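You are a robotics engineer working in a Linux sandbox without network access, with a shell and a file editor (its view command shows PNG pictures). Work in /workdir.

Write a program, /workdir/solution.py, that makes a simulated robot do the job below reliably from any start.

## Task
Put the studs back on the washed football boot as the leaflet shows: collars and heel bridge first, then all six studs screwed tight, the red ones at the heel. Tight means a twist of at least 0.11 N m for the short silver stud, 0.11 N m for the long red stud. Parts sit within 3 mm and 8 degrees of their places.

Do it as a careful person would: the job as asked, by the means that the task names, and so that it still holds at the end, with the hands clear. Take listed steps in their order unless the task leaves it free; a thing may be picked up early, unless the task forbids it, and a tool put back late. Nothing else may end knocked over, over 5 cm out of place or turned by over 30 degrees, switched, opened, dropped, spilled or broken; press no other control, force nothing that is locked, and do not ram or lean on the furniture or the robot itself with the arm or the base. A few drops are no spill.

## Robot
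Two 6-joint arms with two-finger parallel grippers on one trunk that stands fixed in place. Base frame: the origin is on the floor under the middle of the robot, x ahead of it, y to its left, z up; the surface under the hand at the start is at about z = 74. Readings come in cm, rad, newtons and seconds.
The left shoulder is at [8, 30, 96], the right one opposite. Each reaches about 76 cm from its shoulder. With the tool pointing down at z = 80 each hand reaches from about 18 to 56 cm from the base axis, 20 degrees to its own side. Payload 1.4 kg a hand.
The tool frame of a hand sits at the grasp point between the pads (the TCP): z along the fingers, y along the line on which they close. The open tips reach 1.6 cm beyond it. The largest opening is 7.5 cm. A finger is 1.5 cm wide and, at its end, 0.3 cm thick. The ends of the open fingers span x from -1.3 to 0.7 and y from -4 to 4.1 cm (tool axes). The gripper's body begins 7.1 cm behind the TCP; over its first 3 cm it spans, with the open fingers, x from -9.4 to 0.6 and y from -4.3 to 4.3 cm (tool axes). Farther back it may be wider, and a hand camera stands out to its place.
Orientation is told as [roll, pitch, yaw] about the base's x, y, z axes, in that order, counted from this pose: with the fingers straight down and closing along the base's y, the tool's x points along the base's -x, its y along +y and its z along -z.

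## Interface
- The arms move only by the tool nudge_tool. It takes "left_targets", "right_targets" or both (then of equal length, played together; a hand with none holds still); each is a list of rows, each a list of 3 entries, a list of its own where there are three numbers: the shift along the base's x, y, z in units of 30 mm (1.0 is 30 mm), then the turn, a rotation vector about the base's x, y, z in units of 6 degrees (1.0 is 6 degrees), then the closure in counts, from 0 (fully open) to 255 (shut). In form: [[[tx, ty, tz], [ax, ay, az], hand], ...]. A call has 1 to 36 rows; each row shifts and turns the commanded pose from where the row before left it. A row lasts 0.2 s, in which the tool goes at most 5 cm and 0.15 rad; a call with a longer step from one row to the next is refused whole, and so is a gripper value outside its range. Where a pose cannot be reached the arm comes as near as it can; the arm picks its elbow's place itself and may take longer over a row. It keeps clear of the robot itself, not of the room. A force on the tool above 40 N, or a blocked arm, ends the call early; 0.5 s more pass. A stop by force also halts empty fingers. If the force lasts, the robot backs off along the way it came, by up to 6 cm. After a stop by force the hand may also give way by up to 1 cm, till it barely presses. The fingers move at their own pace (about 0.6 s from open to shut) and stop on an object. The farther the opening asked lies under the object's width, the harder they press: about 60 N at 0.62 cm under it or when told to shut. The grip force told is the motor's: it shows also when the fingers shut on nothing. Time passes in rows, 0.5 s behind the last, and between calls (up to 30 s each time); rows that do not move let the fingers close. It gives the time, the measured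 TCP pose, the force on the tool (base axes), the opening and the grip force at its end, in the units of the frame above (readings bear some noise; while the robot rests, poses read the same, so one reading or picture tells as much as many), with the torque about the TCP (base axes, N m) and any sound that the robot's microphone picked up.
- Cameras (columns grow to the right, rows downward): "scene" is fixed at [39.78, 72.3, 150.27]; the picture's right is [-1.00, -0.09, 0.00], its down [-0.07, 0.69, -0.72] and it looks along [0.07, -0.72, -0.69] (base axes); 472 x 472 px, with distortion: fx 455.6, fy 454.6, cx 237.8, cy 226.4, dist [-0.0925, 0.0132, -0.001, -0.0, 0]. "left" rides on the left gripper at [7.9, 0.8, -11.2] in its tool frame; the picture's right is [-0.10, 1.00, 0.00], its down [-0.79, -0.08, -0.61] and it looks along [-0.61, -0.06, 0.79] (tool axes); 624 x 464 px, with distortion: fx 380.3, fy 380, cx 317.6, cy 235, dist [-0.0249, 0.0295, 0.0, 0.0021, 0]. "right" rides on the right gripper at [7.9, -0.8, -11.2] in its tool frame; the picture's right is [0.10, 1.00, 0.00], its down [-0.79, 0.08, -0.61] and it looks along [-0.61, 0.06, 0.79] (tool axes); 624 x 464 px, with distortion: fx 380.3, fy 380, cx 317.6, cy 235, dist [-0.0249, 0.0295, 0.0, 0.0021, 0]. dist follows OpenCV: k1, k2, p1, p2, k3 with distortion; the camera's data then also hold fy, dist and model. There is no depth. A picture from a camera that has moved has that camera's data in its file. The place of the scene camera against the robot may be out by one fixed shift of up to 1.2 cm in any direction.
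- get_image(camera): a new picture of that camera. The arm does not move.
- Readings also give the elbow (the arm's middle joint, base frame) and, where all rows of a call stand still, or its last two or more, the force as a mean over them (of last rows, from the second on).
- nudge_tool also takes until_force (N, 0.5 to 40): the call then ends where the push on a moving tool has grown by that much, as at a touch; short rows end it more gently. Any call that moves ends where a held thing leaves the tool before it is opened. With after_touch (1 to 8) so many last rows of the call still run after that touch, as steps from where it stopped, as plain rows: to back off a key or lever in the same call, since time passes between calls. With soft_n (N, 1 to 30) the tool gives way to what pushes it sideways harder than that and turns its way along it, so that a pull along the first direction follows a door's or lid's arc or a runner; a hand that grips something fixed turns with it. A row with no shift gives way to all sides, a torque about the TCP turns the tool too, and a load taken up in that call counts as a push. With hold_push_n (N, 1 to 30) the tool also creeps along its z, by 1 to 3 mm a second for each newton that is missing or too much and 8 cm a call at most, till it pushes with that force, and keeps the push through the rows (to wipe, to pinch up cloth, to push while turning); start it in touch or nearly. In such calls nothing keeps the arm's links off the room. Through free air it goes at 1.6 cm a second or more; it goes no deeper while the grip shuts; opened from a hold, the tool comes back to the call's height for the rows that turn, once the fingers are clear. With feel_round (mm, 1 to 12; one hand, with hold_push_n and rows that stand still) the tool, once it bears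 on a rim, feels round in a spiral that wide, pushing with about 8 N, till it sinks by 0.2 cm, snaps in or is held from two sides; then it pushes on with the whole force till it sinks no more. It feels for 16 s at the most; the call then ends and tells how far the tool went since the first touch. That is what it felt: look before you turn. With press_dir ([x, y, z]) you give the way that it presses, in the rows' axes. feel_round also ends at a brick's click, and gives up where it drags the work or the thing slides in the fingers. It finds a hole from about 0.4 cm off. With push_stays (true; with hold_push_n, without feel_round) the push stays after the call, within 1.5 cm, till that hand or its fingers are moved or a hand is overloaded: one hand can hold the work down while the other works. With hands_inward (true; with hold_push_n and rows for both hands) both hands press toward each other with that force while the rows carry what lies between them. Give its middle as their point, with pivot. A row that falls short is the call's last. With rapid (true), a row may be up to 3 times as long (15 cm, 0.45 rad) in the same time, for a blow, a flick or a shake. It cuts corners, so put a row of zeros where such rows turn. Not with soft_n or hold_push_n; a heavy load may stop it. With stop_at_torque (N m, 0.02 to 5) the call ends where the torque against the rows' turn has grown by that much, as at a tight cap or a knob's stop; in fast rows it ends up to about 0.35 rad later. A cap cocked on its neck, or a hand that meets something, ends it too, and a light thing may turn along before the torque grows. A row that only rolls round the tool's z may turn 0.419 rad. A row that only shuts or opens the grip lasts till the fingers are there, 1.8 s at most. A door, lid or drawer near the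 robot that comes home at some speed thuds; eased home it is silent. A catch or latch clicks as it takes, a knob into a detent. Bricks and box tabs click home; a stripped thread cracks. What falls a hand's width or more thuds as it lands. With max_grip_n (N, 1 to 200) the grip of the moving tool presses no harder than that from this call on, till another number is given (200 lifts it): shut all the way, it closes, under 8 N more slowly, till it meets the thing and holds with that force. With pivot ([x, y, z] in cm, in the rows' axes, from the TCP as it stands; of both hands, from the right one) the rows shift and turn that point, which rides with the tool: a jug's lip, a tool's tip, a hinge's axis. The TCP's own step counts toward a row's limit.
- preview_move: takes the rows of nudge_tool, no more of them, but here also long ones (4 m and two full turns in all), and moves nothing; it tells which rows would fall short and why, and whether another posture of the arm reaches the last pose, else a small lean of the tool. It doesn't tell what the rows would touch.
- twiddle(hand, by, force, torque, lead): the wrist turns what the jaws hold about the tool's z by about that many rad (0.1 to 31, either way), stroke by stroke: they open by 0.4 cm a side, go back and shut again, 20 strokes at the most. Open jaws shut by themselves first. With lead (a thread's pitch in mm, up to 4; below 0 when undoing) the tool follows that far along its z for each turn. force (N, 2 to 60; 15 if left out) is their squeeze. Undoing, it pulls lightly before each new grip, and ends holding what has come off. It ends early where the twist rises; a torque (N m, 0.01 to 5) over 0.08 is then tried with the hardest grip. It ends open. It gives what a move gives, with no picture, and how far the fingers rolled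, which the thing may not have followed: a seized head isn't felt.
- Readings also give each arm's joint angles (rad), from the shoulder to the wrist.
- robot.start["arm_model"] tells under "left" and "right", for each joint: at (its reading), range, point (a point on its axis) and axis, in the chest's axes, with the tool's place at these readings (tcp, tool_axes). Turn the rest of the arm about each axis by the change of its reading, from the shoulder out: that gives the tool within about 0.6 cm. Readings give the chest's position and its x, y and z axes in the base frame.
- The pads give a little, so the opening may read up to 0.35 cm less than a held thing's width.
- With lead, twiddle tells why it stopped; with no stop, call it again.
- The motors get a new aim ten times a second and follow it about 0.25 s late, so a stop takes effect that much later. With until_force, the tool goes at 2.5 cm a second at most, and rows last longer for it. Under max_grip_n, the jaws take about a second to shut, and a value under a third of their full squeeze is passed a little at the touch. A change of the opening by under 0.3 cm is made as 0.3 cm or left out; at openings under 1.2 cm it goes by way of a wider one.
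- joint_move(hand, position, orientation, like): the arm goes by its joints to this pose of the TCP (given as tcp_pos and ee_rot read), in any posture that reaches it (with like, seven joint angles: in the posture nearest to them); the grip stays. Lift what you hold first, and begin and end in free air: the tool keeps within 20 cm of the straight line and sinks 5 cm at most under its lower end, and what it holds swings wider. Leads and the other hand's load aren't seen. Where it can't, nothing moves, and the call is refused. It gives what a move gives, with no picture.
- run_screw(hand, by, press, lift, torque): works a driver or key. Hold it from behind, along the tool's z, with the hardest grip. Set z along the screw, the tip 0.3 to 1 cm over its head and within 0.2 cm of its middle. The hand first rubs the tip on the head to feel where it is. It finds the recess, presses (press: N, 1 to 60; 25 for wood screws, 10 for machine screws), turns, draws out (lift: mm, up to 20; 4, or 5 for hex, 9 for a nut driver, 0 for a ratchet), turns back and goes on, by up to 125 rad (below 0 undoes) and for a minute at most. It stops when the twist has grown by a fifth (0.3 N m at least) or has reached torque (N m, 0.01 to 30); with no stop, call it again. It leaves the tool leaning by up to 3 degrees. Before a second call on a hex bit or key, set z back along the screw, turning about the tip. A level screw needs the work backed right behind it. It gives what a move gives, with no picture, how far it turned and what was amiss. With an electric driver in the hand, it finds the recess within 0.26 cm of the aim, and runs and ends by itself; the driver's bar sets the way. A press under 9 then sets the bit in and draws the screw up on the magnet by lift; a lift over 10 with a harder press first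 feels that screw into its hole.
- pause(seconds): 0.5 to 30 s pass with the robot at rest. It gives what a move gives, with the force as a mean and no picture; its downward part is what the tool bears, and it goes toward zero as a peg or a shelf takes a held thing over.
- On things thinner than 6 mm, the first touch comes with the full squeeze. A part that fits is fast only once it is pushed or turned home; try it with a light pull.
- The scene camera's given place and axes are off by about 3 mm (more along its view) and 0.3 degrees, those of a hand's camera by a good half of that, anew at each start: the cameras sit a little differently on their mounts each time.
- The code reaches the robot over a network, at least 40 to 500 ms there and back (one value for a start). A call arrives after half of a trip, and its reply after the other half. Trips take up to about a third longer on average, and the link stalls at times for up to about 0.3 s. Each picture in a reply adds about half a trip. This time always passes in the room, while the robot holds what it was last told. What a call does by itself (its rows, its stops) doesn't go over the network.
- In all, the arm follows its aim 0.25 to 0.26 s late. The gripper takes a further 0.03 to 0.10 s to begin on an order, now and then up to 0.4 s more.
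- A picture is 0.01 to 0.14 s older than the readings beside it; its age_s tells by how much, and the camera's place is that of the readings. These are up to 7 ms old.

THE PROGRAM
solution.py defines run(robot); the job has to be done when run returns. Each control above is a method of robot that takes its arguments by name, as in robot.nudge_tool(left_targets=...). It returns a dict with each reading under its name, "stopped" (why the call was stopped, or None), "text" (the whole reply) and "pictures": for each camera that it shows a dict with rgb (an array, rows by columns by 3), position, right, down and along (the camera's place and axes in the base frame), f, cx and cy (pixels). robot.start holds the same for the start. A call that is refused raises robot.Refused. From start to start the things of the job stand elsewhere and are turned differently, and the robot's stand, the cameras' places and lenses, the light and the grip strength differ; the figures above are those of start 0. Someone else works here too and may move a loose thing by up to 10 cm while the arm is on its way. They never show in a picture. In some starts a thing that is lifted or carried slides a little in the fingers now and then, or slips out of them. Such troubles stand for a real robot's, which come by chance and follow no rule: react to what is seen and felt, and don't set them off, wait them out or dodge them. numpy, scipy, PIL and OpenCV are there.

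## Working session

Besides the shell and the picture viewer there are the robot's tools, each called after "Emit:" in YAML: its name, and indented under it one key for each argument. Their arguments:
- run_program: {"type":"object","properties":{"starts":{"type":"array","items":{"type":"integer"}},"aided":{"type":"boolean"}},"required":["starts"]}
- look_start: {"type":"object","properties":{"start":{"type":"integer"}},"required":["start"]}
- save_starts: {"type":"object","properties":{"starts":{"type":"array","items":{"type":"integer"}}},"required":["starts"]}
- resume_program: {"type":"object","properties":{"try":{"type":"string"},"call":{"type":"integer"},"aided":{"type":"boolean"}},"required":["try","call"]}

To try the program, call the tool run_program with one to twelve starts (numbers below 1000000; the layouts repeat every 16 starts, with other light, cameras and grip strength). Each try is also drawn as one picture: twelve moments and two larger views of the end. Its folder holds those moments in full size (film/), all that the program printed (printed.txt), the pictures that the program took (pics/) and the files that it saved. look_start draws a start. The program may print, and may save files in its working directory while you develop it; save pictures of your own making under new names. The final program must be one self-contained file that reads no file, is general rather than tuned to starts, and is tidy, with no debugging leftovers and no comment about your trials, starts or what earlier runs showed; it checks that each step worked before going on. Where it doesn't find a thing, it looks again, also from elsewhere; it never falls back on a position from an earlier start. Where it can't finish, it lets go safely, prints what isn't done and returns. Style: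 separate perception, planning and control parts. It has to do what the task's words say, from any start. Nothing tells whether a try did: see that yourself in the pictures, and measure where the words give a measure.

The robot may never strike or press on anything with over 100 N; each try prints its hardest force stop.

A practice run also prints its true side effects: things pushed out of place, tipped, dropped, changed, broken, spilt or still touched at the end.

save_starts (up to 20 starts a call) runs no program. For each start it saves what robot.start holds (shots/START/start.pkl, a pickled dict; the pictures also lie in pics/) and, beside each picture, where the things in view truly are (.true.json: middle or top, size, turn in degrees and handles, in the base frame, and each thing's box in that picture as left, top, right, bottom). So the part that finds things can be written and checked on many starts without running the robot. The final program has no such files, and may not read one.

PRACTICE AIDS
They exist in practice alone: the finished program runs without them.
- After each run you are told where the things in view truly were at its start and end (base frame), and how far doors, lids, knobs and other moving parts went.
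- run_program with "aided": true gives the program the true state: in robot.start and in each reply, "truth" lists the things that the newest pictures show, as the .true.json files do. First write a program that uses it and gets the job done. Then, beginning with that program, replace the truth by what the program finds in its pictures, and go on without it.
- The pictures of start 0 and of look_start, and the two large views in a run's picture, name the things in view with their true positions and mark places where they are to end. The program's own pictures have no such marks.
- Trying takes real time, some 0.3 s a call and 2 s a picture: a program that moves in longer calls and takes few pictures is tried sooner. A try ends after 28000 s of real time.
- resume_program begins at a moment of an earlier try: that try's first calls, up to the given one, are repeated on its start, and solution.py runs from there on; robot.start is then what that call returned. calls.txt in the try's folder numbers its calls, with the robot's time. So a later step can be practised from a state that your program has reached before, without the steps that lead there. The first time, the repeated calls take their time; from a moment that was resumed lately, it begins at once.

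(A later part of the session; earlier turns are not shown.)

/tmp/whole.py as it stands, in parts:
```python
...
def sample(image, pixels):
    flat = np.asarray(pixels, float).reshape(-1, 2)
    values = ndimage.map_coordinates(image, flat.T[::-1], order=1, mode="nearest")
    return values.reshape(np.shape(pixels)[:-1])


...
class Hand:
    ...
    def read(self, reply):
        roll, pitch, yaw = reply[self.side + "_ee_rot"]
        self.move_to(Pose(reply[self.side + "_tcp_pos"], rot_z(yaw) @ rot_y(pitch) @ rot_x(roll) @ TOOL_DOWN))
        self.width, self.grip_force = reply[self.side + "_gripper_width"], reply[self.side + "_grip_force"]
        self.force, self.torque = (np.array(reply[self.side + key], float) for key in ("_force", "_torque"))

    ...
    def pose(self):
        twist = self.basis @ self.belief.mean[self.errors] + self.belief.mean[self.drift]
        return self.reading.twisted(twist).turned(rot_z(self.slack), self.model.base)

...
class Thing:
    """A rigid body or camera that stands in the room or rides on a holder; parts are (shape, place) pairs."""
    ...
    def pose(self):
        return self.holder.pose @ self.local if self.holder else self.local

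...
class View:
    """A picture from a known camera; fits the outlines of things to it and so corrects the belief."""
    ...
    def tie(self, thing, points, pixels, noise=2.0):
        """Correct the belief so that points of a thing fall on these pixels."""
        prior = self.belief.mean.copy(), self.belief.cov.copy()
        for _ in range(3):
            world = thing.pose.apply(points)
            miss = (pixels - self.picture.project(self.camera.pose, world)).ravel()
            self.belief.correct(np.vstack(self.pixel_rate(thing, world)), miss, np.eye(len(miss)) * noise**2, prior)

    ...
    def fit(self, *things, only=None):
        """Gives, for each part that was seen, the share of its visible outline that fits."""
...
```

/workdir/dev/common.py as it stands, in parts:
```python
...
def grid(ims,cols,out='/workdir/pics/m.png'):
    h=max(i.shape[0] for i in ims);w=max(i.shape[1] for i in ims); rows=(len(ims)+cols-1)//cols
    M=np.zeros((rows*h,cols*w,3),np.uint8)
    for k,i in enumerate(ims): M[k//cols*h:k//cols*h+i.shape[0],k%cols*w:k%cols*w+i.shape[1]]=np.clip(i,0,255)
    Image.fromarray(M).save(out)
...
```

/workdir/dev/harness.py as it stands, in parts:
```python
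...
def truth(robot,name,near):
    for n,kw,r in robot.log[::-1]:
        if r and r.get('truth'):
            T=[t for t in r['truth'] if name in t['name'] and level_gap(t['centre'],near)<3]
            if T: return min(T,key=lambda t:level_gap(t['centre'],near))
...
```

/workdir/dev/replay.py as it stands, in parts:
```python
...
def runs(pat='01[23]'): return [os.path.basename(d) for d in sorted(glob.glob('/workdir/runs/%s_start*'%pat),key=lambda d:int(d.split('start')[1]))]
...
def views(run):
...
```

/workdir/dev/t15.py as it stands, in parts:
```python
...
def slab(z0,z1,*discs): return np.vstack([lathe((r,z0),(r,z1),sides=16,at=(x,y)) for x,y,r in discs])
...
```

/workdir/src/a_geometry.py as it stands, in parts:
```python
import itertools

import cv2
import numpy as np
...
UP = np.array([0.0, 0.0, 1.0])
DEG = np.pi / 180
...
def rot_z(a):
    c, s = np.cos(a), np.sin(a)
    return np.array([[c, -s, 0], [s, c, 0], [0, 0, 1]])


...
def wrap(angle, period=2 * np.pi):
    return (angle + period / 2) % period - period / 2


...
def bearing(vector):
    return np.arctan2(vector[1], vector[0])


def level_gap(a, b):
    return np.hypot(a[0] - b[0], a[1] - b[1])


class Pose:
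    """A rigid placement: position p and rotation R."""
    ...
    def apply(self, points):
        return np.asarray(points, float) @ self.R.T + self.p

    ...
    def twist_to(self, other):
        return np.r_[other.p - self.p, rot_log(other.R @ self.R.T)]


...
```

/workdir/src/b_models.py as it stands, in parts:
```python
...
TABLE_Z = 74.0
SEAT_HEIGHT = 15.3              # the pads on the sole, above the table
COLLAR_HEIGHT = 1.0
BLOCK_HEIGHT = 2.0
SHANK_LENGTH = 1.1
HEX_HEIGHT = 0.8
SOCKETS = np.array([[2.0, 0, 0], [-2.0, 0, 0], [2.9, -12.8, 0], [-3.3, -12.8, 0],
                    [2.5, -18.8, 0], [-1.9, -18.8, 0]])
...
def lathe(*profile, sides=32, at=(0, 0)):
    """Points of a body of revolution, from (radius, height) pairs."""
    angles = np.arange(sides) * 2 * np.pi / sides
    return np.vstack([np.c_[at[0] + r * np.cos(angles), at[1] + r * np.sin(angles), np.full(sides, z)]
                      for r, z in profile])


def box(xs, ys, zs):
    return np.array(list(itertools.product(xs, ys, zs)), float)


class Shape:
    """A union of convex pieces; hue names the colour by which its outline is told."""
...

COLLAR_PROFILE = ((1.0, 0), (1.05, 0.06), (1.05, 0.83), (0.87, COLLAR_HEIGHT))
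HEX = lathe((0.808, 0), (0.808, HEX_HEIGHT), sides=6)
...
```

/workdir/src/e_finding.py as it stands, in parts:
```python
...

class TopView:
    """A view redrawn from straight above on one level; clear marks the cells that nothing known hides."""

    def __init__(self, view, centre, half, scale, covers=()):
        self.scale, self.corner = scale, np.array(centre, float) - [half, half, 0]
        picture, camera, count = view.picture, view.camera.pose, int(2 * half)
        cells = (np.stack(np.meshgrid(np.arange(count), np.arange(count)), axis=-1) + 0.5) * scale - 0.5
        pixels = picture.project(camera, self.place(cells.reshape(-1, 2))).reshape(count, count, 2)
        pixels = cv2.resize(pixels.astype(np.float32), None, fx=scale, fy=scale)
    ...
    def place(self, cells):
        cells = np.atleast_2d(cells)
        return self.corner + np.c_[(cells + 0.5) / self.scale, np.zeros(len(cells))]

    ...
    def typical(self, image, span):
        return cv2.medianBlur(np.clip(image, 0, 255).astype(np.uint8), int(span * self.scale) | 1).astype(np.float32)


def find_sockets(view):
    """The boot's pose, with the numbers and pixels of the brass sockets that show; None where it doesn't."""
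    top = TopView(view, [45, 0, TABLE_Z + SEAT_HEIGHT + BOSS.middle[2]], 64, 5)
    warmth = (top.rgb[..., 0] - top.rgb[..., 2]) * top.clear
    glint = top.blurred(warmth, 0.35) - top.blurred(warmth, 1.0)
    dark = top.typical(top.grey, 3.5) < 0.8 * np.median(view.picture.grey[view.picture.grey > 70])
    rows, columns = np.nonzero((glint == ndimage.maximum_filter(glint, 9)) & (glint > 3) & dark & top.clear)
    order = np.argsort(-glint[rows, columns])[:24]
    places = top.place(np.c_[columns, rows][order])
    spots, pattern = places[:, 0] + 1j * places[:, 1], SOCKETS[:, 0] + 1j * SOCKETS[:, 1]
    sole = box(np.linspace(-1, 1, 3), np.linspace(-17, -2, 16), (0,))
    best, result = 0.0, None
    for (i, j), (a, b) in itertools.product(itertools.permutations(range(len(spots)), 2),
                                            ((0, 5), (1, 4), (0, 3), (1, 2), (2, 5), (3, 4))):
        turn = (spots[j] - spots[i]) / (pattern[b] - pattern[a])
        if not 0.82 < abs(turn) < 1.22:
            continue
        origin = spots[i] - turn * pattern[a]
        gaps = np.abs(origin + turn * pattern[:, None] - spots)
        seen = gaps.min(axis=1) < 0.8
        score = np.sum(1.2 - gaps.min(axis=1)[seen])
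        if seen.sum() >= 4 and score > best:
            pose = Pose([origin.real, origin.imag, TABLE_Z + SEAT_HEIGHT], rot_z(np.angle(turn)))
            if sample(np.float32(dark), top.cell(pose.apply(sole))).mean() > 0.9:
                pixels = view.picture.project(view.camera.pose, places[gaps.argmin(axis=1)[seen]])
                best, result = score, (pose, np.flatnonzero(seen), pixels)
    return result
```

View /workdir/pics/m.png

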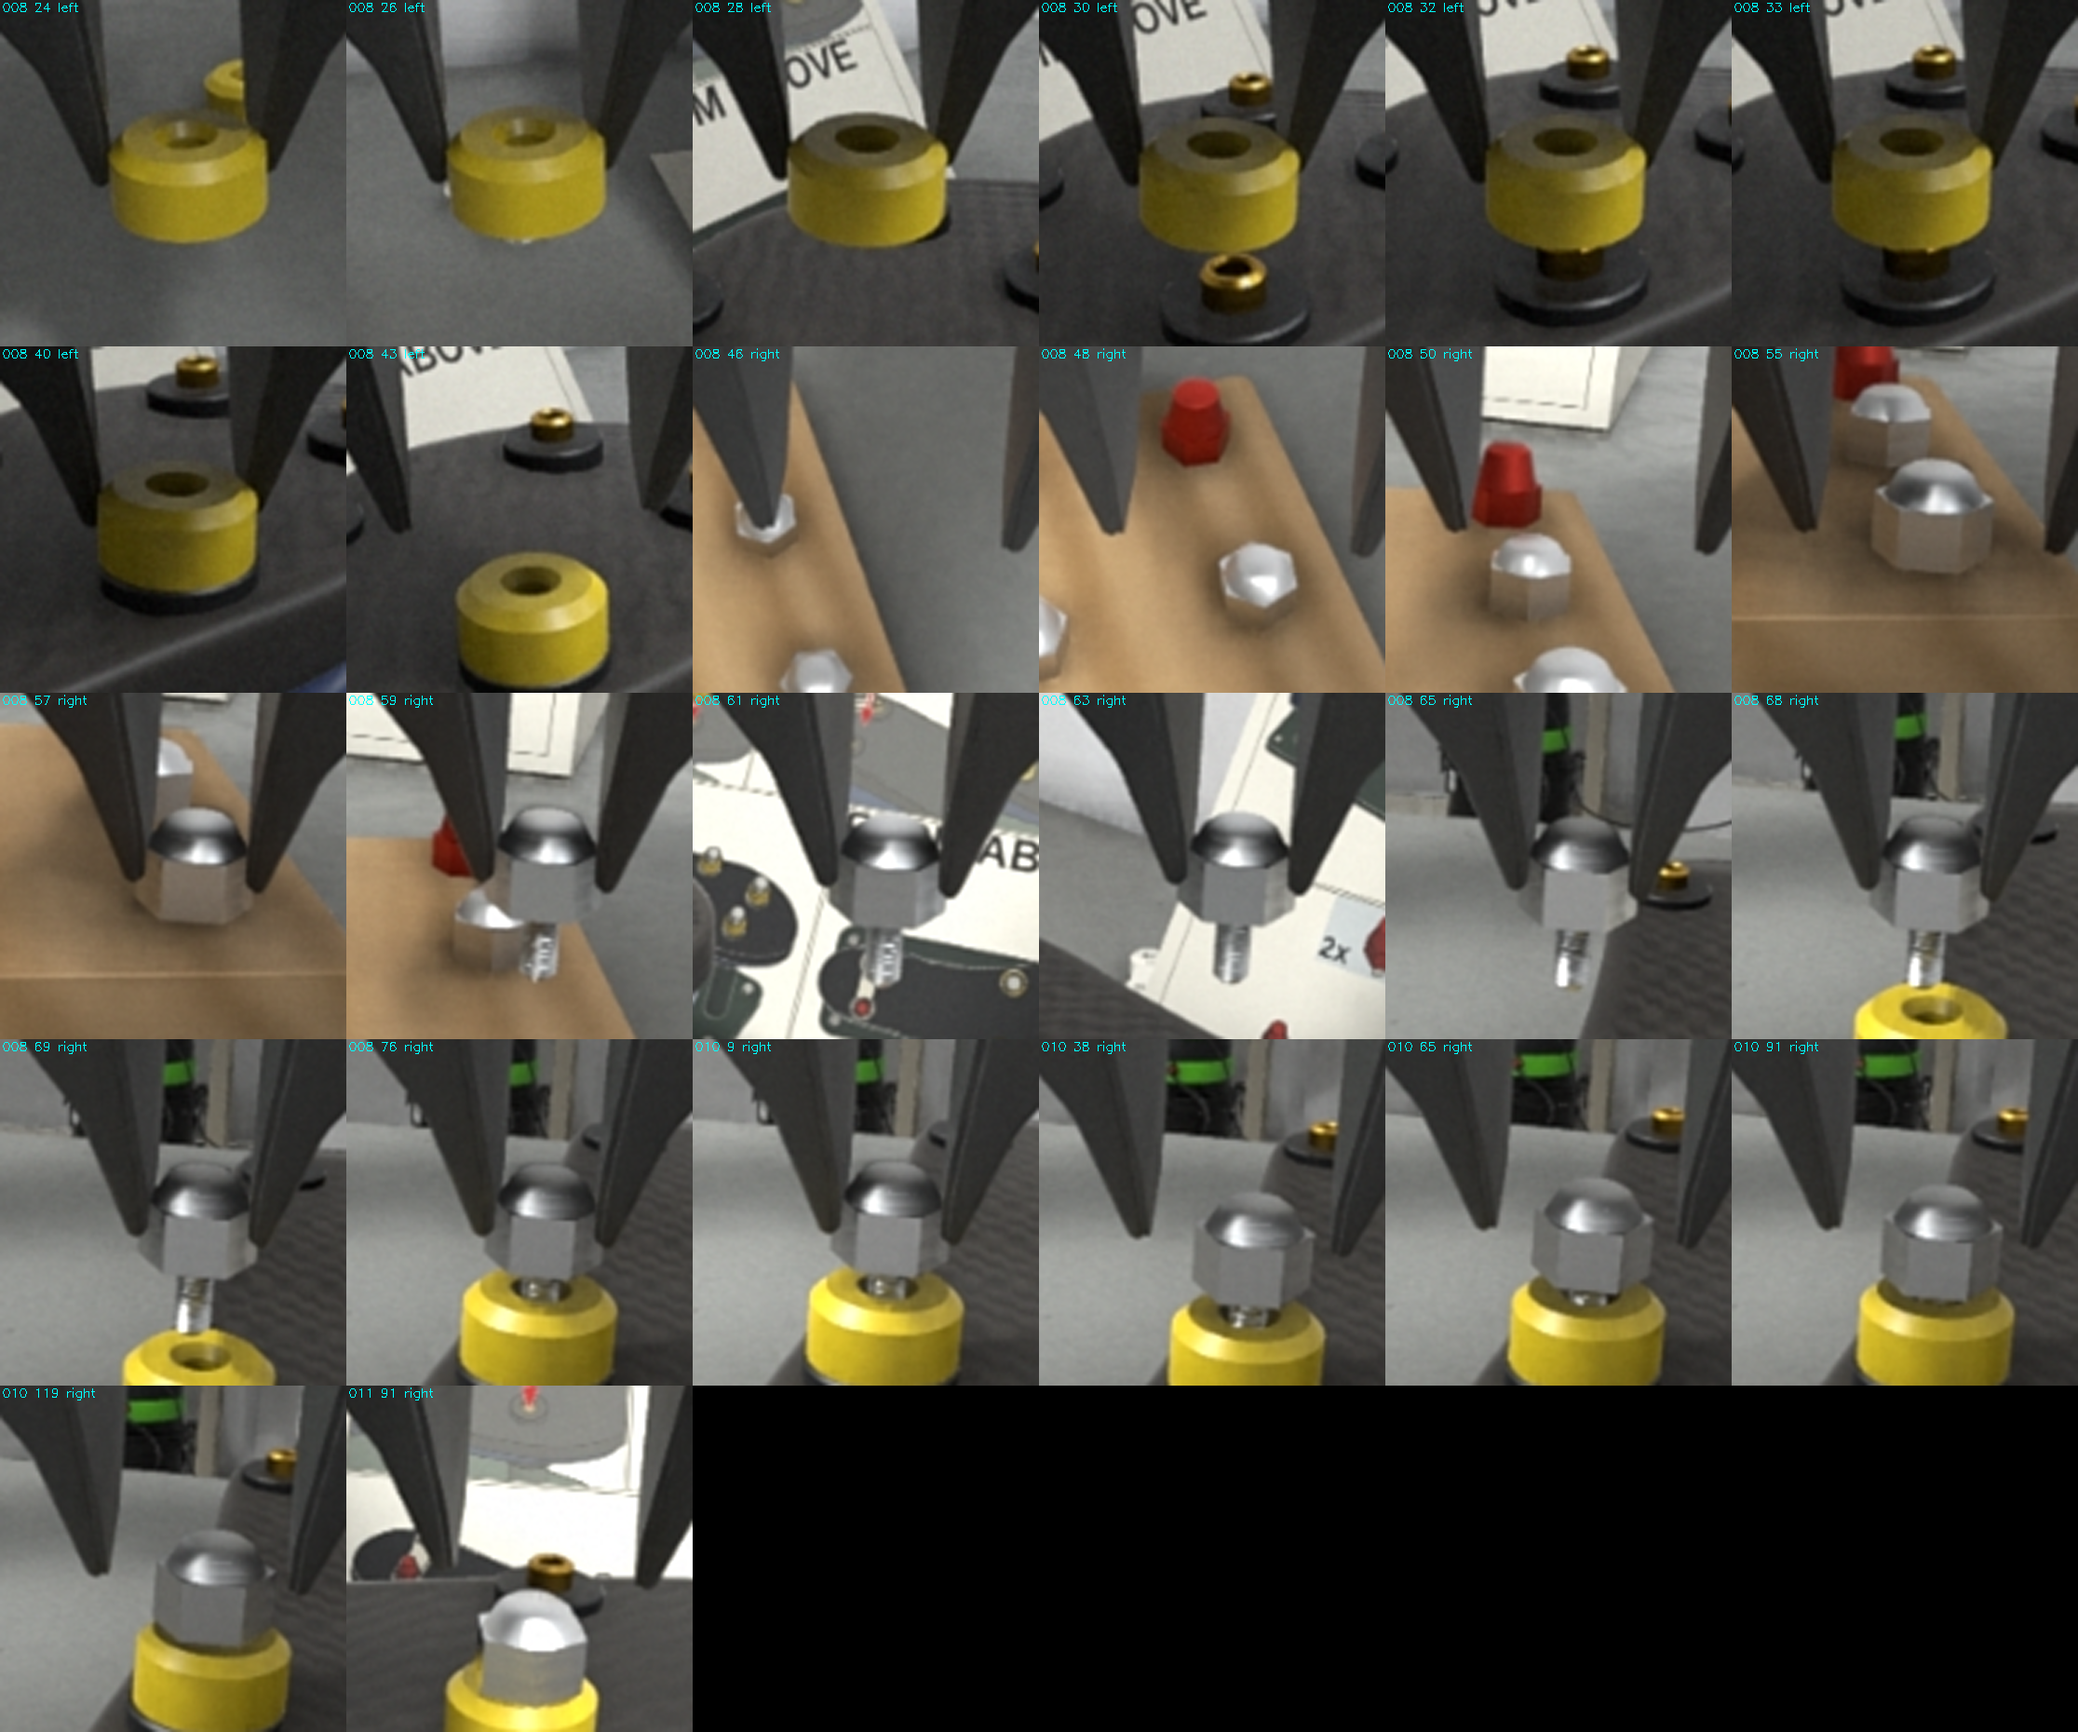

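```bash
cd /workdir; python - <<'E'
s=open('src/b_models.py').read()
i=s.index('COLLAR_PROFILE =')
s=s[:i]+'''def slab(low, high, *discs):
    return np.vstack([lathe((r, low), (r, high), sides=12, at=(x, y)) for x, y, r in discs])


COLLAR_PROFILE = ((1.0, 0), (1.05, 0.06), (1.05, 0.8), (0.8, COLLAR_HEIGHT))
BOSS = Shape("brass", lathe((0.46, 0.4), (0.36, 0.5)))
COLLAR = Shape("yellow", lathe(*COLLAR_PROFILE))
BRIDGE = Shape("white", lathe(*COLLAR_PROFILE, at=(2, 0)), lathe(*COLLAR_PROFILE, at=(-2, 0)),
               box((-2, 2), (-0.6, 0.6), (0, 0.85)))
RED_HEAD = Shape("red", lathe((0.75, 0), (0.75, HEX_HEIGHT), (0.45, 1.65), (0.35, 1.7), sides=16))
SILVER_HEAD = Shape(None, lathe((0.75, 0), (0.75, HEX_HEIGHT), (0.3, 1.2), sides=16))
BLOCK = Shape("wood", slab(0, BLOCK_HEIGHT, *[(x, y, 0.4) for x in (-6.1, 6.1) for y in (-3.8, 3.8)]))
BOOT = Shape(None,
             np.vstack([slab(-2.2, -0.3, (0, 0.3, 3.9), (-0.2, -13, 5.0), (0.3, -19.7, 4.2)),
                        slab(-8.6, -8.5, (0, 0.4, 3.4), (0, -5, 3.0)), slab(-5.1, -5, (0, -19, 2.8))]),
             box((-5.5, 5.5), (3.2, -21.4), (-SEAT_HEIGHT, 1.2 - SEAT_HEIGHT)),
             lathe((3.0, -14.3), (1.5, -8), sides=8, at=(0, -2)), lathe((1.3, -14.3), (1.3, -4), sides=8, at=(0, -18.7)))
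BOOT_MIDDLE = np.array([0.0, -9.5, 0.0])
LEAFLET_WIDTH = 42.0
LEAFLET = Shape(None, np.array([[x, y, z] for x, z in ((0, 0), (12.5, 26.5), (19.3, 0)) for y in (-21.0, 21.0)]))
PLATFORM = Shape(None, box((-12, 17), (-42, 42), (83, 87.5)), box((-12, -2), (-5, 5), (87, 150)))
'''
s=s.replace('HEX_HEIGHT = 0.8','HEX_HEIGHT = 0.72')
open('src/b_models.py','w').write(s)
s=open('src/e_finding.py').read()
s=s.replace('''    sole = box(np.linspace(-1, 1, 3), np.linspace(-17, -2, 16), (0,))
''','''    sole = box(np.linspace(-2, 2, 5), np.linspace(-20, 1, 22), (0,))
    plain = np.float32(top.clear & (top.grey < 1.4 * top.typical(top.grey, 3.5) + 5) & dark)
''').replace('''            if sample(np.float32(dark), top.cell(pose.apply(sole))).mean() > 0.9:
''','''            cells = top.cell(Pose(pose.p, abs(turn) * pose.R).apply(sole))
            if sample(plain, cells).mean() > 0.9 * max(sample(np.float32(top.clear), cells).mean(), 0.4):
''')
s+='''

def find_leaflet(view, boot):
    """The pose of the leaflet, told by the bright foot of its page, and a score up to about 1."""
    middle = boot.pose.apply(BOOT_MIDDLE) * [1, 1, 0] + TABLE_Z * UP
    top = TopView(view, middle, 56, 2, [boot])
    size, best = len(top.grey), (0.0, None)
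    light = np.log(top.grey + 10)
    wood = top.rgb[..., 0] - top.rgb[..., 2] > 0.3 * top.grey
    half, ends = int(LEAFLET_WIDTH / 2 * top.scale), 4 * top.scale
    for yaw in bearing(middle) + np.arange(-70, 71, 2) * DEG:
        turn = cv2.getRotationMatrix2D((size / 2 - 0.5,) * 2, yaw / DEG, 1)
        turned, clear = (cv2.warpAffine(np.float32(image), turn, (size, size)) for image in (light, top.clear & ~wood))
        rise = np.clip((np.roll(turned, -2, axis=1) - np.roll(turned, 2, axis=1)) / 0.35, -1, 1)
        step = (rise - 0.35) * ((np.roll(clear, -2, axis=1) > 0.9) & (np.roll(clear, 2, axis=1) > 0.9))
        weights = np.r_[np.full(ends, -1.5), np.ones(2 * half + 1), np.full(ends, -1.5)] / (0.65 * 2 * half)
        score = cv2.GaussianBlur(ndimage.correlate1d(step, weights, axis=0), (5, 1), 0)
        score[:, :size // 2 + 5 * top.scale] = score[:, size // 2 + 30 * top.scale:] = 0
        row, column = np.unravel_index(score.argmax(), score.shape)
        if score[row, column] > best[0]:
            cell = cv2.invertAffineTransform(turn) @ [column, row, 1]
            best = score[row, column], Pose(top.place(cell)[0], rot_z(yaw))
    return best


def patches(top, mask, least):
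    """Connected patches of a mask: middle, bearing, length, width and the patch's own cells and surround."""
    count, labels, stats, _ = cv2.connectedComponentsWithStats(np.uint8(mask))
    pad = int(1.5 * top.scale)
    for k in range(1, count):
        left, up, wide, high, area = stats[k]
        if area >= least * top.scale**2 and max(wide, high) < 25 * top.scale:
            window = np.s_[max(up - pad, 0):up + high + pad, max(left - pad, 0):left + wide + pad]
            own = ndimage.binary_fill_holes(labels[window] == k)
            rows, columns = np.nonzero(own)
            points = top.place(np.c_[columns + window[1].start, rows + window[0].start])
            spreads, axes = np.linalg.eigh(np.cov(points[:, :2].T))
            width, length = np.ptp(points[:, :2] @ axes, axis=0) + 1 / top.scale
            away = ndimage.distance_transform_edt(~own) / top.scale
            yield Patch(points.mean(axis=0), bearing(axes[:, 1]), length, width, window, own,
                        (away > 0.6) & (away < 1.4), top.clear[window][away < 0.4].mean() > 0.97)


def find_block(view, near, reach, covers):
    """The pose of the wooden block, where most of it shows."""
    top = TopView(view, [*near[:2], TABLE_Z + BLOCK_HEIGHT * 0.6], reach + 8, 4, covers)
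    red, green, blue = np.moveaxis(top.rgb, 2, 0)
    wood = np.uint8(top.clear & (red - blue > 0.25 * (red + 20)) & (red > 1.1 * green))
    wood = cv2.morphologyEx(wood, cv2.MORPH_CLOSE, np.ones((7, 7), np.uint8))
    best = None
    for patch in patches(top, wood, 70):
        _, (a, b), angle = cv2.minAreaRect(cv2.findNonZero(np.uint8(patch.own)))
        length, width = max(a, b) / top.scale, min(a, b) / top.scale
        if 11.5 < length < 17.5 and 7.2 < width < 12 and level_gap(patch.middle, near) < reach:
            best = Pose([*patch.middle[:2], TABLE_Z], rot_z(angle * DEG + (a < b) * np.pi / 2))
    return best


def find_parts(view, near, reach, covers):
    """Sightings (kind, place, bearing) of the small parts that lie on the table."""
    top = TopView(view, [*near[:2], TABLE_Z + 0.6], reach + 6, 6, covers)
    if not top.clear.any():
        return []
    red, green, blue = np.moveaxis(top.rgb, 2, 0)
    table = np.median(top.grey[top.clear])
    ground = top.typical(np.where(top.clear, top.grey, table), 7)
    contrast = np.log((top.grey + 10) / (ground + 10)) * top.clear
    colourful = np.ptp(top.rgb, axis=2) > 0.25 * (top.grey + 20)
    bare = top.clear & ~colourful & (np.abs(contrast) < 0.15) & (np.abs(np.log((ground + 1) / table)) < 0.6)
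    close = np.ones((5, 5), np.uint8)
    masks = {"collar": (green - blue > 0.3 * (green + 20)) & (green > 0.72 * red),
             "red stud": red - green > 0.4 * (red + 20),
             "bridge": (contrast > 0.17) & ~colourful,
             "silver stud": (np.abs(contrast) > 0.17) & ~colourful}
    sightings = []
    for kind, mask in masks.items():
        lengths, widths = SEEN_SIZES[kind]
        for patch in patches(top, cv2.morphologyEx(np.uint8(mask & top.clear), cv2.MORPH_CLOSE, close), 0.4):
            smear = 1.2 * level_gap(patch.middle, top.eye) / (top.eye[2] - TABLE_Z)
            fits = lengths[0] < patch.length < lengths[1] + smear and widths[0] < patch.width < widths[1] + smear / 2
            alone = bare[patch.window][patch.surround].sum() / max(top.clear[patch.window][patch.surround].sum(), 1)
            glints = kind != "silver stud" or contrast[patch.window][patch.own].max() > 0.25
            if (fits and glints and patch.whole and alone > (0.7 if kind == "silver stud" else 0.35)
                    and level_gap(patch.middle, near) < reach
                    and all(level_gap(patch.middle, other.place) > (3.2 if other.kind == "bridge" else 1.8) for other in sightings)):
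                sightings.append(Sighting(kind, patch.middle * [1, 1, 0] + TABLE_Z * UP, patch.bearing))
    return sightings
'''
s=s.replace('''class TopView:''','''Patch = namedtuple("Patch", "middle bearing length width window own surround whole")
Sighting = namedtuple("Sighting", "kind place bearing")
SEEN_SIZES = {"collar": ((1.6, 2.8), (0.8, 2.8)), "red stud": ((1.2, 3.2), (0.9, 2.4)),
              "bridge": ((5.0, 7.2), (1.5, 3.0)), "silver stud": ((1.1, 3.4), (0.5, 2.6))}


class TopView:''')
open('src/e_finding.py','w').write(s)
s=open('src/a_geometry.py').read()
s=s.replace('import itertools\n','import itertools\nfrom collections import namedtuple\n')
open('src/a_geometry.py','w').write(s)
E
cd dev; cat > t14.py <<'E'
from replay import *
N={'collar':'collar','bridge':'bridge','red stud':'red','silver stud':'silver'}
for run in runs(*sys.argv[1:]):
    boot=None; out=[]; V=[]
    for k,(f,rig,c,v) in enumerate(views(run)):
        r=find_sockets(v)
        if r:
            if boot is None: boot=Thing(rig.belief,r[0],[5,5,.3,0,0,.2],[(BOSS,Pose(p)) for p in SOCKETS]+[(BOOT,Pose())])
            d=boot.pose.twist_to(r[0]); v.tie(boot,SOCKETS[r[1]]+BOSS.middle,r[2]); sh=v.fit(boot)
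            out.append('%d%s:%d(%.1f,%.1f,%.0f)[%d]'%(k,c[0],len(r[1]),d[0],d[1],d[5]/DEG,sum(x>.6 for x in sh.values())))
        class Fz:
            def __init__(s,t): s.pose=t.pose; s.belief=t.belief; s.S=t.solids()
            def solids(s): return s.S
        V.append((k,c,View(v.picture,Fz(v.camera),[Fz(x) for x in v.covers])))
    print(run[4:],boot and (boot.pose.p,round(bearing(boot.pose.R[:,0])/DEG,1)),' '.join(out))
    if not boot: continue
    t=time.time(); L=[(find_leaflet(v,boot),k,c) for k,c,v in V]; t=time.time()-t
    print('   leaflet %.2f'%t,' '.join('%d%s:%.2f(%.0f,%.0f,%.0f)'%(k,c[0],s,*p.apply([9.65,0,0])[:2],bearing(p.R[:,0])/DEG-90) for (s,p),k,c in L if s>.3),[(t['centre'],t['yaw']) for t in f.truth.values() if t['name']=='leaflet'])
    leaf=Thing(rig.belief,max(L,key=lambda l:l[0][0])[0][1],[1,1,0,0,0,.03],[(LEAFLET,Pose())]); plat=Thing(rig.belief,Pose(),[0]*6,[(PLATFORM,Pose())])
    mid=boot.pose.apply(BOOT_MIDDLE); tb=[t for t in f.truth.values() if 'block' in t['name']][0]
    Bk=[(find_block(v,mid,42,[boot,leaf,plat]),k,c) for k,c,v in V]
    print('   block',' '.join('%d%s:(%.1f,%.1f,%.0f)'%(k,c[0],*(p.p-tb['centre'])[:2],wrap(bearing(p.R[:,0])/DEG-90-tb['yaw'],180)) for p,k,c in Bk if p))
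    block=Thing(rig.belief,[p for p,k,c in Bk if p][-1],[1,1,0,0,0,.1],[(Shape(None,box((-7,7),(-5,5),(0,3.5))),Pose())])
    T=[t for t in f.truth.values() if t['centre'][2]<74.9]; got={id(t):[] for t in T}; bad=[]
    t0=time.time()
    for k,c,v in V:
        for s in find_parts(v,mid,54,[boot,leaf,plat,block]):
            m=[t for t in T if N[s.kind] in t['name'] and level_gap(t['centre'],s.place)<5]
            if m: t=min(m,key=lambda t:level_gap(t['centre'],s.place)); got[id(t)].append('%d:%.1f'%(k,level_gap(t['centre'],s.place)))
            else: bad.append('%d%s %s %.0f,%.0f'%(k,c[0],s.kind,*s.place[:2]))
    print('   parts %.2f'%(time.time()-t0),' | '.join(t['name'].split()[-1][:3]+' '+' '.join(got[id(t)]) for t in T)); print('   BAD',bad)
E
python t14.py
```

```text
start0 (array([48.92,  8.1 , 88.61]), np.float64(-2.1)) 0s:4(0.0,0.0,0)[4] 7r:4(2.7,-15.8,-99)[0] 11s:6(-0.8,0.3,3)[6]
   leaflet 1.92 0s:1.04(78,-21,-108) 1l:0.35(75,3,-36) 3l:0.42(71,-22,-160) 5l:0.37(106,21,-134) 7r:0.72(83,-5,-160) 11s:0.95(74,-8,-106) []
   block 2r:(-0.4,-0.1,-3) 11s:(-7.7,2.6,-2)
   parts 0.94 col 0:0.5 1:1.6 4:2.6 5:2.8 | col 0:0.5 4:3.1 | col 1:1.5 3:1.9 4:2.2 | col 0:0.6 3:3.7 5:3.6 | bri 0:0.9 5:4.1
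   BAD ['0s silver stud 64,-17', '2r collar 83,12', '7r collar 80,12', '7r collar 84,21', '7r silver stud 87,23', '7r silver stud 90,24', '8r collar 21,-48', '11s collar 39,18', '11s collar 57,18', '11s collar 47,28', '11s collar 52,40', '11s bridge 67,20']
start1 (array([51.52, 21.77, 89.24]), np.float64(-2.0)) 8r:4(0.0,0.0,0)[3]
   leaflet 2.05 0s:0.87(117,29,-21) 2r:0.44(112,24,-143) 5l:0.46(66,33,-17) 6l:0.33(11,64,-21) 7r:0.54(105,-19,-57) 9r:0.67(105,-12,-43) 11s:0.65(102,-20,-69) []
   block 0s:(-0.1,0.2,-4) 2r:(0.4,0.1,-2) 7r:(0.5,0.7,-3) 8r:(-0.1,-0.9,-2) 9r:(0.9,-1.1,-2) 11s:(-0.2,0.2,-5)
   parts 0.97 col 4:1.9 5:2.1 6:3.6 | col 0:0.4 5:2.3 6:3.5 11:0.4 | col 0:0.2 1:1.2 4:2.3 11:0.2 | col 0:0.2 1:1.2 5:2.6 11:0.2 | bri 0:0.9 11:0.7 | stu 0:0.1 4:3.4 7:1.5 11:0.1
   BAD ['0s silver stud 75,-24', '0s silver stud 13,49', '7r bridge 87,-3', '7r bridge 81,2', '11s silver stud 75,-24', '11s silver stud 13,49']
start2 (array([56.21, 10.56, 88.78]), np.float64(-0.2)) 0s:6(0.0,0.0,0)[6] 3l:4(7.5,-7.1,-101)[0] 11s:6(-0.3,-0.1,-0)[6]
   leaflet 1.97 0s:0.73(107,-44,-77) 3l:0.37(81,-3,-131) 7r:0.53(123,13,-135) 8r:0.43(72,13,-75) 9r:0.51(111,-25,-49) 11s:0.63(89,-11,-95) [([72.0, -2.7, 87.3], -86.0)]
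   block 0s:(-0.1,0.1,0) 2r:(-0.9,-0.9,2) 8r:(-0.2,-1.0,2) 9r:(-1.8,-0.8,2) 11s:(6.3,-1.1,-0)
   parts 0.92 col 0:0.4 1:0.9 8:3.5 | col 0:0.5 1:1.1 8:4.6 11:3.8 | col 0:0.4 1:1.1 8:2.8 | col 0:0.9 1:0.6 | bri 0:0.5
   BAD ['0s collar 92,0', '0s red stud 74,10', '0s bridge 69,-46', '0s bridge 81,11', '0s bridge 56,46', '3l bridge 65,-21', '9r silver stud 102,-0', '11s collar 98,-1', '11s collar 45,18', '11s collar 60,28', '11s red stud 81,9', '11s bridge 82,27']
start3 (array([ 50.1 , -17.91,  89.29]), np.float64(0.2)) 0s:6(0.0,0.0,0)[6] 8r:6(-0.2,-1.2,1)[6] 9r:4(-0.2,0.1,1)[3] 11s:6(-0.0,0.0,0)[6]
   leaflet 1.93 0s:1.01(78,-28,-89) 1l:0.32(110,-5,-131) 3l:0.30(105,11,-111) 4l:0.52(92,-59,-55) 8r:0.55(96,-69,-69) 9r:0.46(100,1,-135) 10r:0.50(108,-60,-177) 11s:1.01(79,-28,-89) []
   block 0s:(-0.6,0.7,0) 8r:(-0.9,0.5,1) 9r:(0.0,1.7,0) 10r:(0.1,0.4,0) 11s:(0.3,0.3,-0)
   parts 0.86 col 0:1.0 7:1.0 8:0.6 11:0.1 | col 0:1.1 4:2.6 7:0.9 8:0.6 11:0.2 | col 4:4.4 | col 1:2.2 3:3.7 7:1.3 | bri 3:3.3 4:2.5 7:1.0
   BAD []
start4 (array([49.46, 10.95, 89.23]), np.float64(0.1)) 0s:6(0.0,0.0,0)[6] 11s:6(-0.1,0.1,-0)[6]
   leaflet 1.86 0s:0.98(77,-8,-84) 3l:0.44(106,-6,-26) 5l:0.43(117,-9,-44) 7r:0.50(112,17,-136) 8r:0.32(74,17,-68) 9r:0.59(77,-8,-84) 11s:0.97(77,-8,-84) [([77.8, -7.2, 87.3], -86.0)]
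   block 0s:(-0.3,-0.9,0) 2r:(-0.2,-0.2,1) 7r:(1.3,0.7,0) 8r:(0.5,-0.2,1) 9r:(-0.3,-1.2,0) 11s:(-0.3,-1.0,0)
   parts 0.84 col 0:1.1 1:0.3 4:1.2 5:1.4 8:0.9 11:1.2 | col 4:1.9 6:2.7 11:1.3 | col 1:0.6 4:1.7 5:1.3 8:0.9 11:1.3 | bri 0:1.1 11:1.2 | col 5:2.6
   BAD ['0s bridge 58,43', '0s bridge 65,46']
start5 (array([47.4 ,  6.14, 89.41]), np.float64(0.0)) 0s:6(0.0,0.0,0)[6] 7r:4(-7.1,2.9,17)[2] 11s:6(-0.1,-0.1,0)[6]
   leaflet 1.81 0s:0.94(81,-1,-86) 1l:0.62(107,-23,-46) 3l:0.52(105,9,-150) 5l:0.67(105,5,-24) 7r:0.55(109,-20,-44) 8r:0.46(98,26,-132) 9r:0.41(98,-45,-72) 11s:0.94(79,-2,-86) []
   block 0s:(-1.1,0.6,-0) 2r:(0.8,-0.7,2) 7r:(-0.0,2.4,-12) 8r:(4.4,-1.6,-12) 9r:(7.4,-6.6,-11) 11s:(-2.6,-0.8,2)
   parts 0.90 col 0:1.0 3:0.9 4:1.1 11:2.8 | col 0:1.1 4:0.7 5:0.8 11:2.8 | col 0:1.0 5:1.3 11:2.9 | col 0:1.0 1:0.3 3:1.1 4:0.5 5:0.8 11:2.8 | bri 0:1.1 3:0.5 5:1.5 11:2.8 | stu 2:2.0 8:4.6
   BAD ['0s bridge 53,46', '0s silver stud 49,-51']
start6 (array([38.47, 40.31, 89.32]), np.float64(44.7)) 0s:4(0.0,0.0,0)[4] 4l:4(-1.7,-0.7,1)[4] 5l:6(0.2,-0.5,0)[6] 11s:6(-0.0,0.0,0)[6]
   leaflet 1.81 0s:0.85(56,60,-41) 4l:0.64(97,59,11) 5l:0.49(67,52,-45) 6l:0.73(58,59,-43) 7r:0.35(4,85,-15) 11s:0.97(57,59,-41) [([56.7, 59.0, 87.3], -42.0)]
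   block 0s:(-0.3,0.0,-0) 5l:(-1.3,-1.3,-1) 8r:(-1.2,0.5,-2) 11s:(0.8,0.2,-1)
   parts 0.82 col 0:0.3 7:1.1 11:0.8 | col 6:0.9 | col 0:0.1 | bri 5:1.0 6:1.1 11:0.9 | col 5:0.9 6:1.0 11:0.9
   BAD ['0s bridge 28,59', '2r silver stud 43,-18']
start7 (array([56.59,  1.16, 89.05]), np.float64(12.0)) 4l:5(0.0,0.0,0)[4] 7r:4(-5.5,-11.8,104)[0] 11s:6(-22.3,-13.2,-51)[1]
   leaflet 1.89 0s:0.68(68,29,-28) 3l:0.53(117,-6,-28) 4l:0.47(58,-71,-118) 5l:0.42(126,-10,-36) 11s:0.67(84,-10,-96) [([74.2, -10.6, 87.3], -100.0)]
   block 0s:(-0.4,1.0,-4) 2r:(0.1,0.6,-1) 11s:(10.0,-0.9,-0)
   parts 0.94 col 0:0.7 1:1.1 3:0.5 4:0.1 | col 1:0.9 3:0.6 4:0.4 5:0.6 | col 0:0.7 1:1.6 3:0.3 5:1.0 | col 0:0.7 1:0.8 3:0.7 4:0.4 5:0.5 | bri 5:0.6
   BAD ['0s red stud 81,-7', '0s bridge 82,-49', '0s bridge 84,-25', '0s bridge 44,4', '0s bridge 70,5', '0s bridge 62,10', '3l red stud 79,3', '11s collar 104,-22', '11s collar 100,-17', '11s collar 60,10', '11s collar 52,19', '11s bridge 96,-25', '11s bridge 27,-25', '11s bridge 29,-18', '11s bridge 46,15']
start8 (array([43.37, 20.5 , 88.81]), np.float64(-2.1)) 0s:6(0.0,0.0,0)[6] 3l:4(4.0,16.7,-33)[1] 7r:4(14.0,-27.6,-98)[0] 11s:6(-0.1,0.1,0)[6]
   leaflet 1.94 0s:0.91(88,-36,-78) 3l:0.51(95,-13,-40) 4l:0.48(94,23,-6) 5l:0.41(105,25,-24) 7r:0.83(85,44,-110) 11s:0.94(70,-1,-96) [([78.1, -9.7, 87.3], -95.0)]
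   block 0s:(0.2,-1.0,0) 2r:(0.8,0.0,2) 11s:(-8.1,9.8,-1)
   parts 0.93 col 0:1.1 1:1.4 | col 0:1.0 1:0.4 | col  | col 1:0.9 | bri 
   BAD ['0s bridge 53,29', '0s bridge 53,38', '4l collar 52,34', '5l collar 77,34', '5l collar 90,36', '5l collar 64,49', '7r collar 40,-4', '7r bridge 58,52', '7r bridge 68,57', '11s collar 35,23', '11s collar 52,34', '11s collar 44,36', '11s collar 40,53', '11s bridge 67,30']
start9 (array([52.71, 19.15, 89.3 ]), np.float64(-0.5)) 0s:5(0.0,0.0,0)[5] 3l:4(-7.8,8.9,0)[0] 11s:6(0.0,0.0,-0)[6]
   leaflet 1.91 0s:0.96(82,1,-96) 2r:0.36(76,-11,-126) 3l:0.49(89,-47,-92) 4l:0.34(79,-22,-122) 5l:0.73(83,21,-22) 7r:0.64(113,-8,-44) 9r:0.42(81,1,-92) 11s:0.93(81,3,-96) []
   block 0s:(-0.7,0.6,-0) 2r:(-1.2,-0.3,0) 7r:(1.1,-0.4,0) 8r:(-0.5,-1.1,1) 9r:(-0.8,-1.2,-0) 11s:(-2.3,2.6,-1)
   parts 0.88 col 0:0.9 1:0.6 | col 0:0.9 11:3.2 | col 0:0.9 4:0.9 11:3.2 | col 0:0.9 1:0.4 8:3.0 11:1.8 11:3.2 | bri 0:0.8 11:3.0
   BAD ['0s silver stud 22,2', '4l collar 61,39', '4l red stud 63,-35', '4l bridge 83,34', '5l collar 69,29', '5l collar 64,31', '5l collar 62,45', '6l collar 59,49']
start10 (array([74.15, 22.72, 89.45]), np.float64(0.2)) 0s:6(0.0,0.0,0)[6] 7r:4(-1.8,-1.2,0)[3] 8r:4(-3.1,-22.2,-155)[0] 11s:6(-0.2,0.2,1)[6]
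   leaflet 1.94 0s:0.92(110,-42,-90) 3l:0.35(120,-37,-82) 4l:0.31(107,65,-98) 5l:0.42(60,74,-50) 7r:0.45(50,-29,-148) 8r:0.69(137,15,-150) 9r:0.80(135,22,-148) 11s:0.98(104,21,-80) []
   block 7r:(-1.5,1.4,-1) 11s:(20.2,16.8,1)
   parts 0.90 col 0:0.3 1:0.6 3:1.2 4:1.0 | col 0:0.3 3:1.6 5:1.0 | col 0:0.3 3:2.1 5:1.2 | col 0:0.4 1:1.0 5:1.2 | bri 0:0.5 5:1.3
   BAD ['0s bridge 55,-16', '4l red stud 55,-29', '4l red stud 57,-24', '7r silver stud 60,-14', '11s collar 64,26', '11s collar 82,33', '11s collar 74,35', '11s collar 78,43', '11s bridge 85,44']
start11 (array([48.76,  7.39, 89.24]), np.float64(0.4)) 0s:6(0.0,0.0,0)[6] 3l:4(-8.0,9.2,34)[0] 7r:4(1.6,-0.9,-2)[4] 11s:6(-0.1,0.1,-0)[6]
   leaflet 1.95 0s:0.94(75,-5,-94) 1l:0.30(107,-31,-56) 3l:0.34(76,-8,-44) 4l:0.35(105,12,-126) 7r:0.37(69,-20,-162) 9r:0.51(73,-5,-94) 11s:0.97(74,-5,-94) [([75.0, -5.9, 87.3], -96.0)]
   block 0s:(-0.5,0.8,-1) 2r:(0.4,-0.3,-1) 8r:(-2.2,-0.2,1) 9r:(-1.2,0.4,1) 11s:(-1.1,0.5,1)
   parts 0.94 col 0:1.0 4:4.8 11:1.4 | col 1:0.9 11:1.5 | col 0:1.0 1:0.4 4:3.8 8:1.9 11:1.4 | col 0:1.0 11:1.4 | bri 0:1.1 11:1.6
   BAD ['0s bridge 36,41', '3l collar 50,12', '4l collar 58,29', '4l bridge 28,-8', '5l collar 36,13', '5l collar 27,21', '5l collar 44,31', '5l bridge 52,19']
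start12 (array([52.47,  2.94, 88.88]), np.float64(0.4)) 0s:6(0.0,0.0,0)[6] 7r:4(-8.7,-18.5,100)[0] 11s:6(-0.5,0.4,-0)[6]
   leaflet 1.92 0s:0.57(86,42,-105) 1l:0.33(79,12,-67) 3l:0.46(112,3,-149) 5l:0.35(112,27,-115) 7r:0.53(120,-12,-39) 11s:0.58(103,-29,-65) []
   block 0s:(0.1,1.1,-1) 4l:(7.1,-2.7,-71) 11s:(2.5,1.8,-1)
   parts 0.87 col 0:0.8 1:1.1 3:1.6 4:1.2 5:1.9 | col 1:0.5 4:0.4 5:1.9 | col 0:0.9 3:1.2 4:1.6 11:2.5 | col 1:0.7 5:2.1 | bri 0:0.4 3:1.5 5:2.8
   BAD ['0s red stud 92,1', '0s bridge 75,8', '0s bridge 67,18', '5l bridge 80,5', '7r silver stud 64,24', '11s red stud 94,2', '11s bridge 68,8', '11s bridge 38,31']
start13 (array([54.4 ,  6.93, 89.39]), np.float64(0.0)) 0s:6(0.0,0.0,0)[6] 7r:4(-0.2,-1.8,-3)[4] 11s:6(0.0,0.0,-0)[6]
   leaflet 2.07 0s:0.86(78,-13,-105) 3l:0.39(68,-20,-163) 5l:0.52(122,-5,-37) 7r:0.45(72,-17,-157) 8r:0.34(63,57,-77) 9r:0.57(79,-12,-105) 11s:0.97(79,-14,-107) [([79.8, -12.8, 87.3], -107.0)]
   block 0s:(-2.0,0.2,-4) 2r:(-0.4,-0.3,-0) 4l:(-0.1,2.1,3) 8r:(-1.1,-0.3,1) 9r:(-0.8,0.0,1) 11s:(-1.7,-0.1,-1)
   parts 0.99 col 3:1.7 4:1.4 5:0.9 8:1.4 11:0.6 | col 0:1.3 1:0.9 5:1.2 7:0.7 8:1.6 11:0.7 | col 0:1.3 5:1.4 11:0.7 | col 1:0.6 4:1.5 5:1.0 11:0.7 | bri 0:1.2 1:1.1 4:1.9 8:1.5 11:0.6
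   BAD ['0s bridge 34,7']
start14 (array([47.15, 24.68, 88.73]), np.float64(-0.6)) 0s:6(0.0,0.0,0)[6] 3l:4(-7.5,6.2,-3)[0] 8r:4(7.1,-17.3,-77)[0] 11s:6(-0.2,-0.2,0)[6]
   leaflet 2.06 0s:0.99(81,10,-92) 2r:0.37(74,-12,-126) 3l:0.60(93,-27,-70) 4l:0.39(86,2,-90) 5l:0.57(81,31,-20) 7r:0.50(102,-20,-64) 8r:0.54(85,13,-130) 9r:0.33(82,10,-94) 11s:0.95(77,13,-92) [([80.5, 10.3, 87.3], -93.0)]
   block 0s:(0.5,-0.7,0) 7r:(2.2,0.1,3) 11s:(-3.2,3.1,-0)
   parts 0.96 col 0:0.8 1:0.7 11:4.4 | col 0:0.6 11:4.3 | col 11:4.2 | bri 0:1.2 11:4.3 | stu 0:0.7 7:2.6 11:4.7 | col 5:2.7 11:4.3
   BAD ['0s bridge 48,-33', '0s bridge 25,42', '0s bridge 56,54', '3l silver stud 58,-13', '4l collar 53,36', '5l collar 57,54', '6l collar 51,47', '6l collar 71,50', '6l collar 54,59', '8r silver stud 66,12', '9r silver stud 61,-36']
start15 (array([30.73, 18.53, 87.94]), np.float64(0.2)) 0s:6(0.0,0.0,0)[6] 4l:5(-1.5,-0.6,-4)[5] 7r:4(-32.9,36.7,-3)[0] 8r:4(14.6,-72.9,-147)[0] 11s:6(-0.3,-0.3,-0)[6]
   leaflet 1.75 0s:0.54(98,20,-136) 1l:0.45(73,54,-108) 3l:0.55(20,-49,-120) 4l:0.37(93,20,-142) 5l:0.99(92,23,-14) 7r:0.86(65,-14,-94) 8r:0.63(21,69,-52) 9r:0.69(65,8,-100) 11s:0.65(52,14,-90) [([71.6, 11.6, 87.3], -91.0)]
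   block 0s:(-0.7,1.0,-0) 4l:(-0.6,-0.0,-5) 11s:(-20.3,2.3,1)
   parts 0.87 col 4:0.5 11:1.9 | col 0:1.3 1:0.7 4:0.6 5:0.6 | col 0:1.3 1:1.9 4:0.5 5:0.8 | col 1:1.2 4:0.5 5:0.7 | bri 4:0.5
   BAD ['0s bridge 46,-32', '0s bridge 69,-0', '0s bridge 80,4', '0s bridge 47,33', '0s silver stud 49,-4', '2r red stud 59,-24', '3l collar 73,-4', '3l collar 64,-4', '4l collar 65,-20', '4l collar 72,-20', '4l collar 63,-10', '4l red stud 61,-27', '7r bridge 52,13', '8r collar 21,49', '11s collar 28,31', '11s collar 22,34', '11s red stud 53,27', '11s bridge 59,5', '11s bridge 58,27', '11s bridge 37,39']
```

```bash
cd /workdir/dev; cat > t17.py <<'E'
from replay import *
ims=[]
for run,ks in (('012_start0',[7]),('012_start2',[3]),('012_start5',[7]),('012_start7',[0]),('013_start8',[3]),('013_start9',[3]),('013_start15',[7,8]),('013_start14',[8])):
    for k,(f,rig,c,v) in enumerate(views(run)):
        if k in ks:
            r=find_sockets(v); im=v.picture.rgb.clip(0,255).astype(np.uint8)
            if r:
                for u in r[2]: cv2.circle(im,tuple(np.rint(u).astype(int)),7,(255,0,0),1)
            ims.append(im if c=='scene' else im[::-1,::-1])
grid(ims,3)
E
python t17.py
```

```text
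(no output)
```

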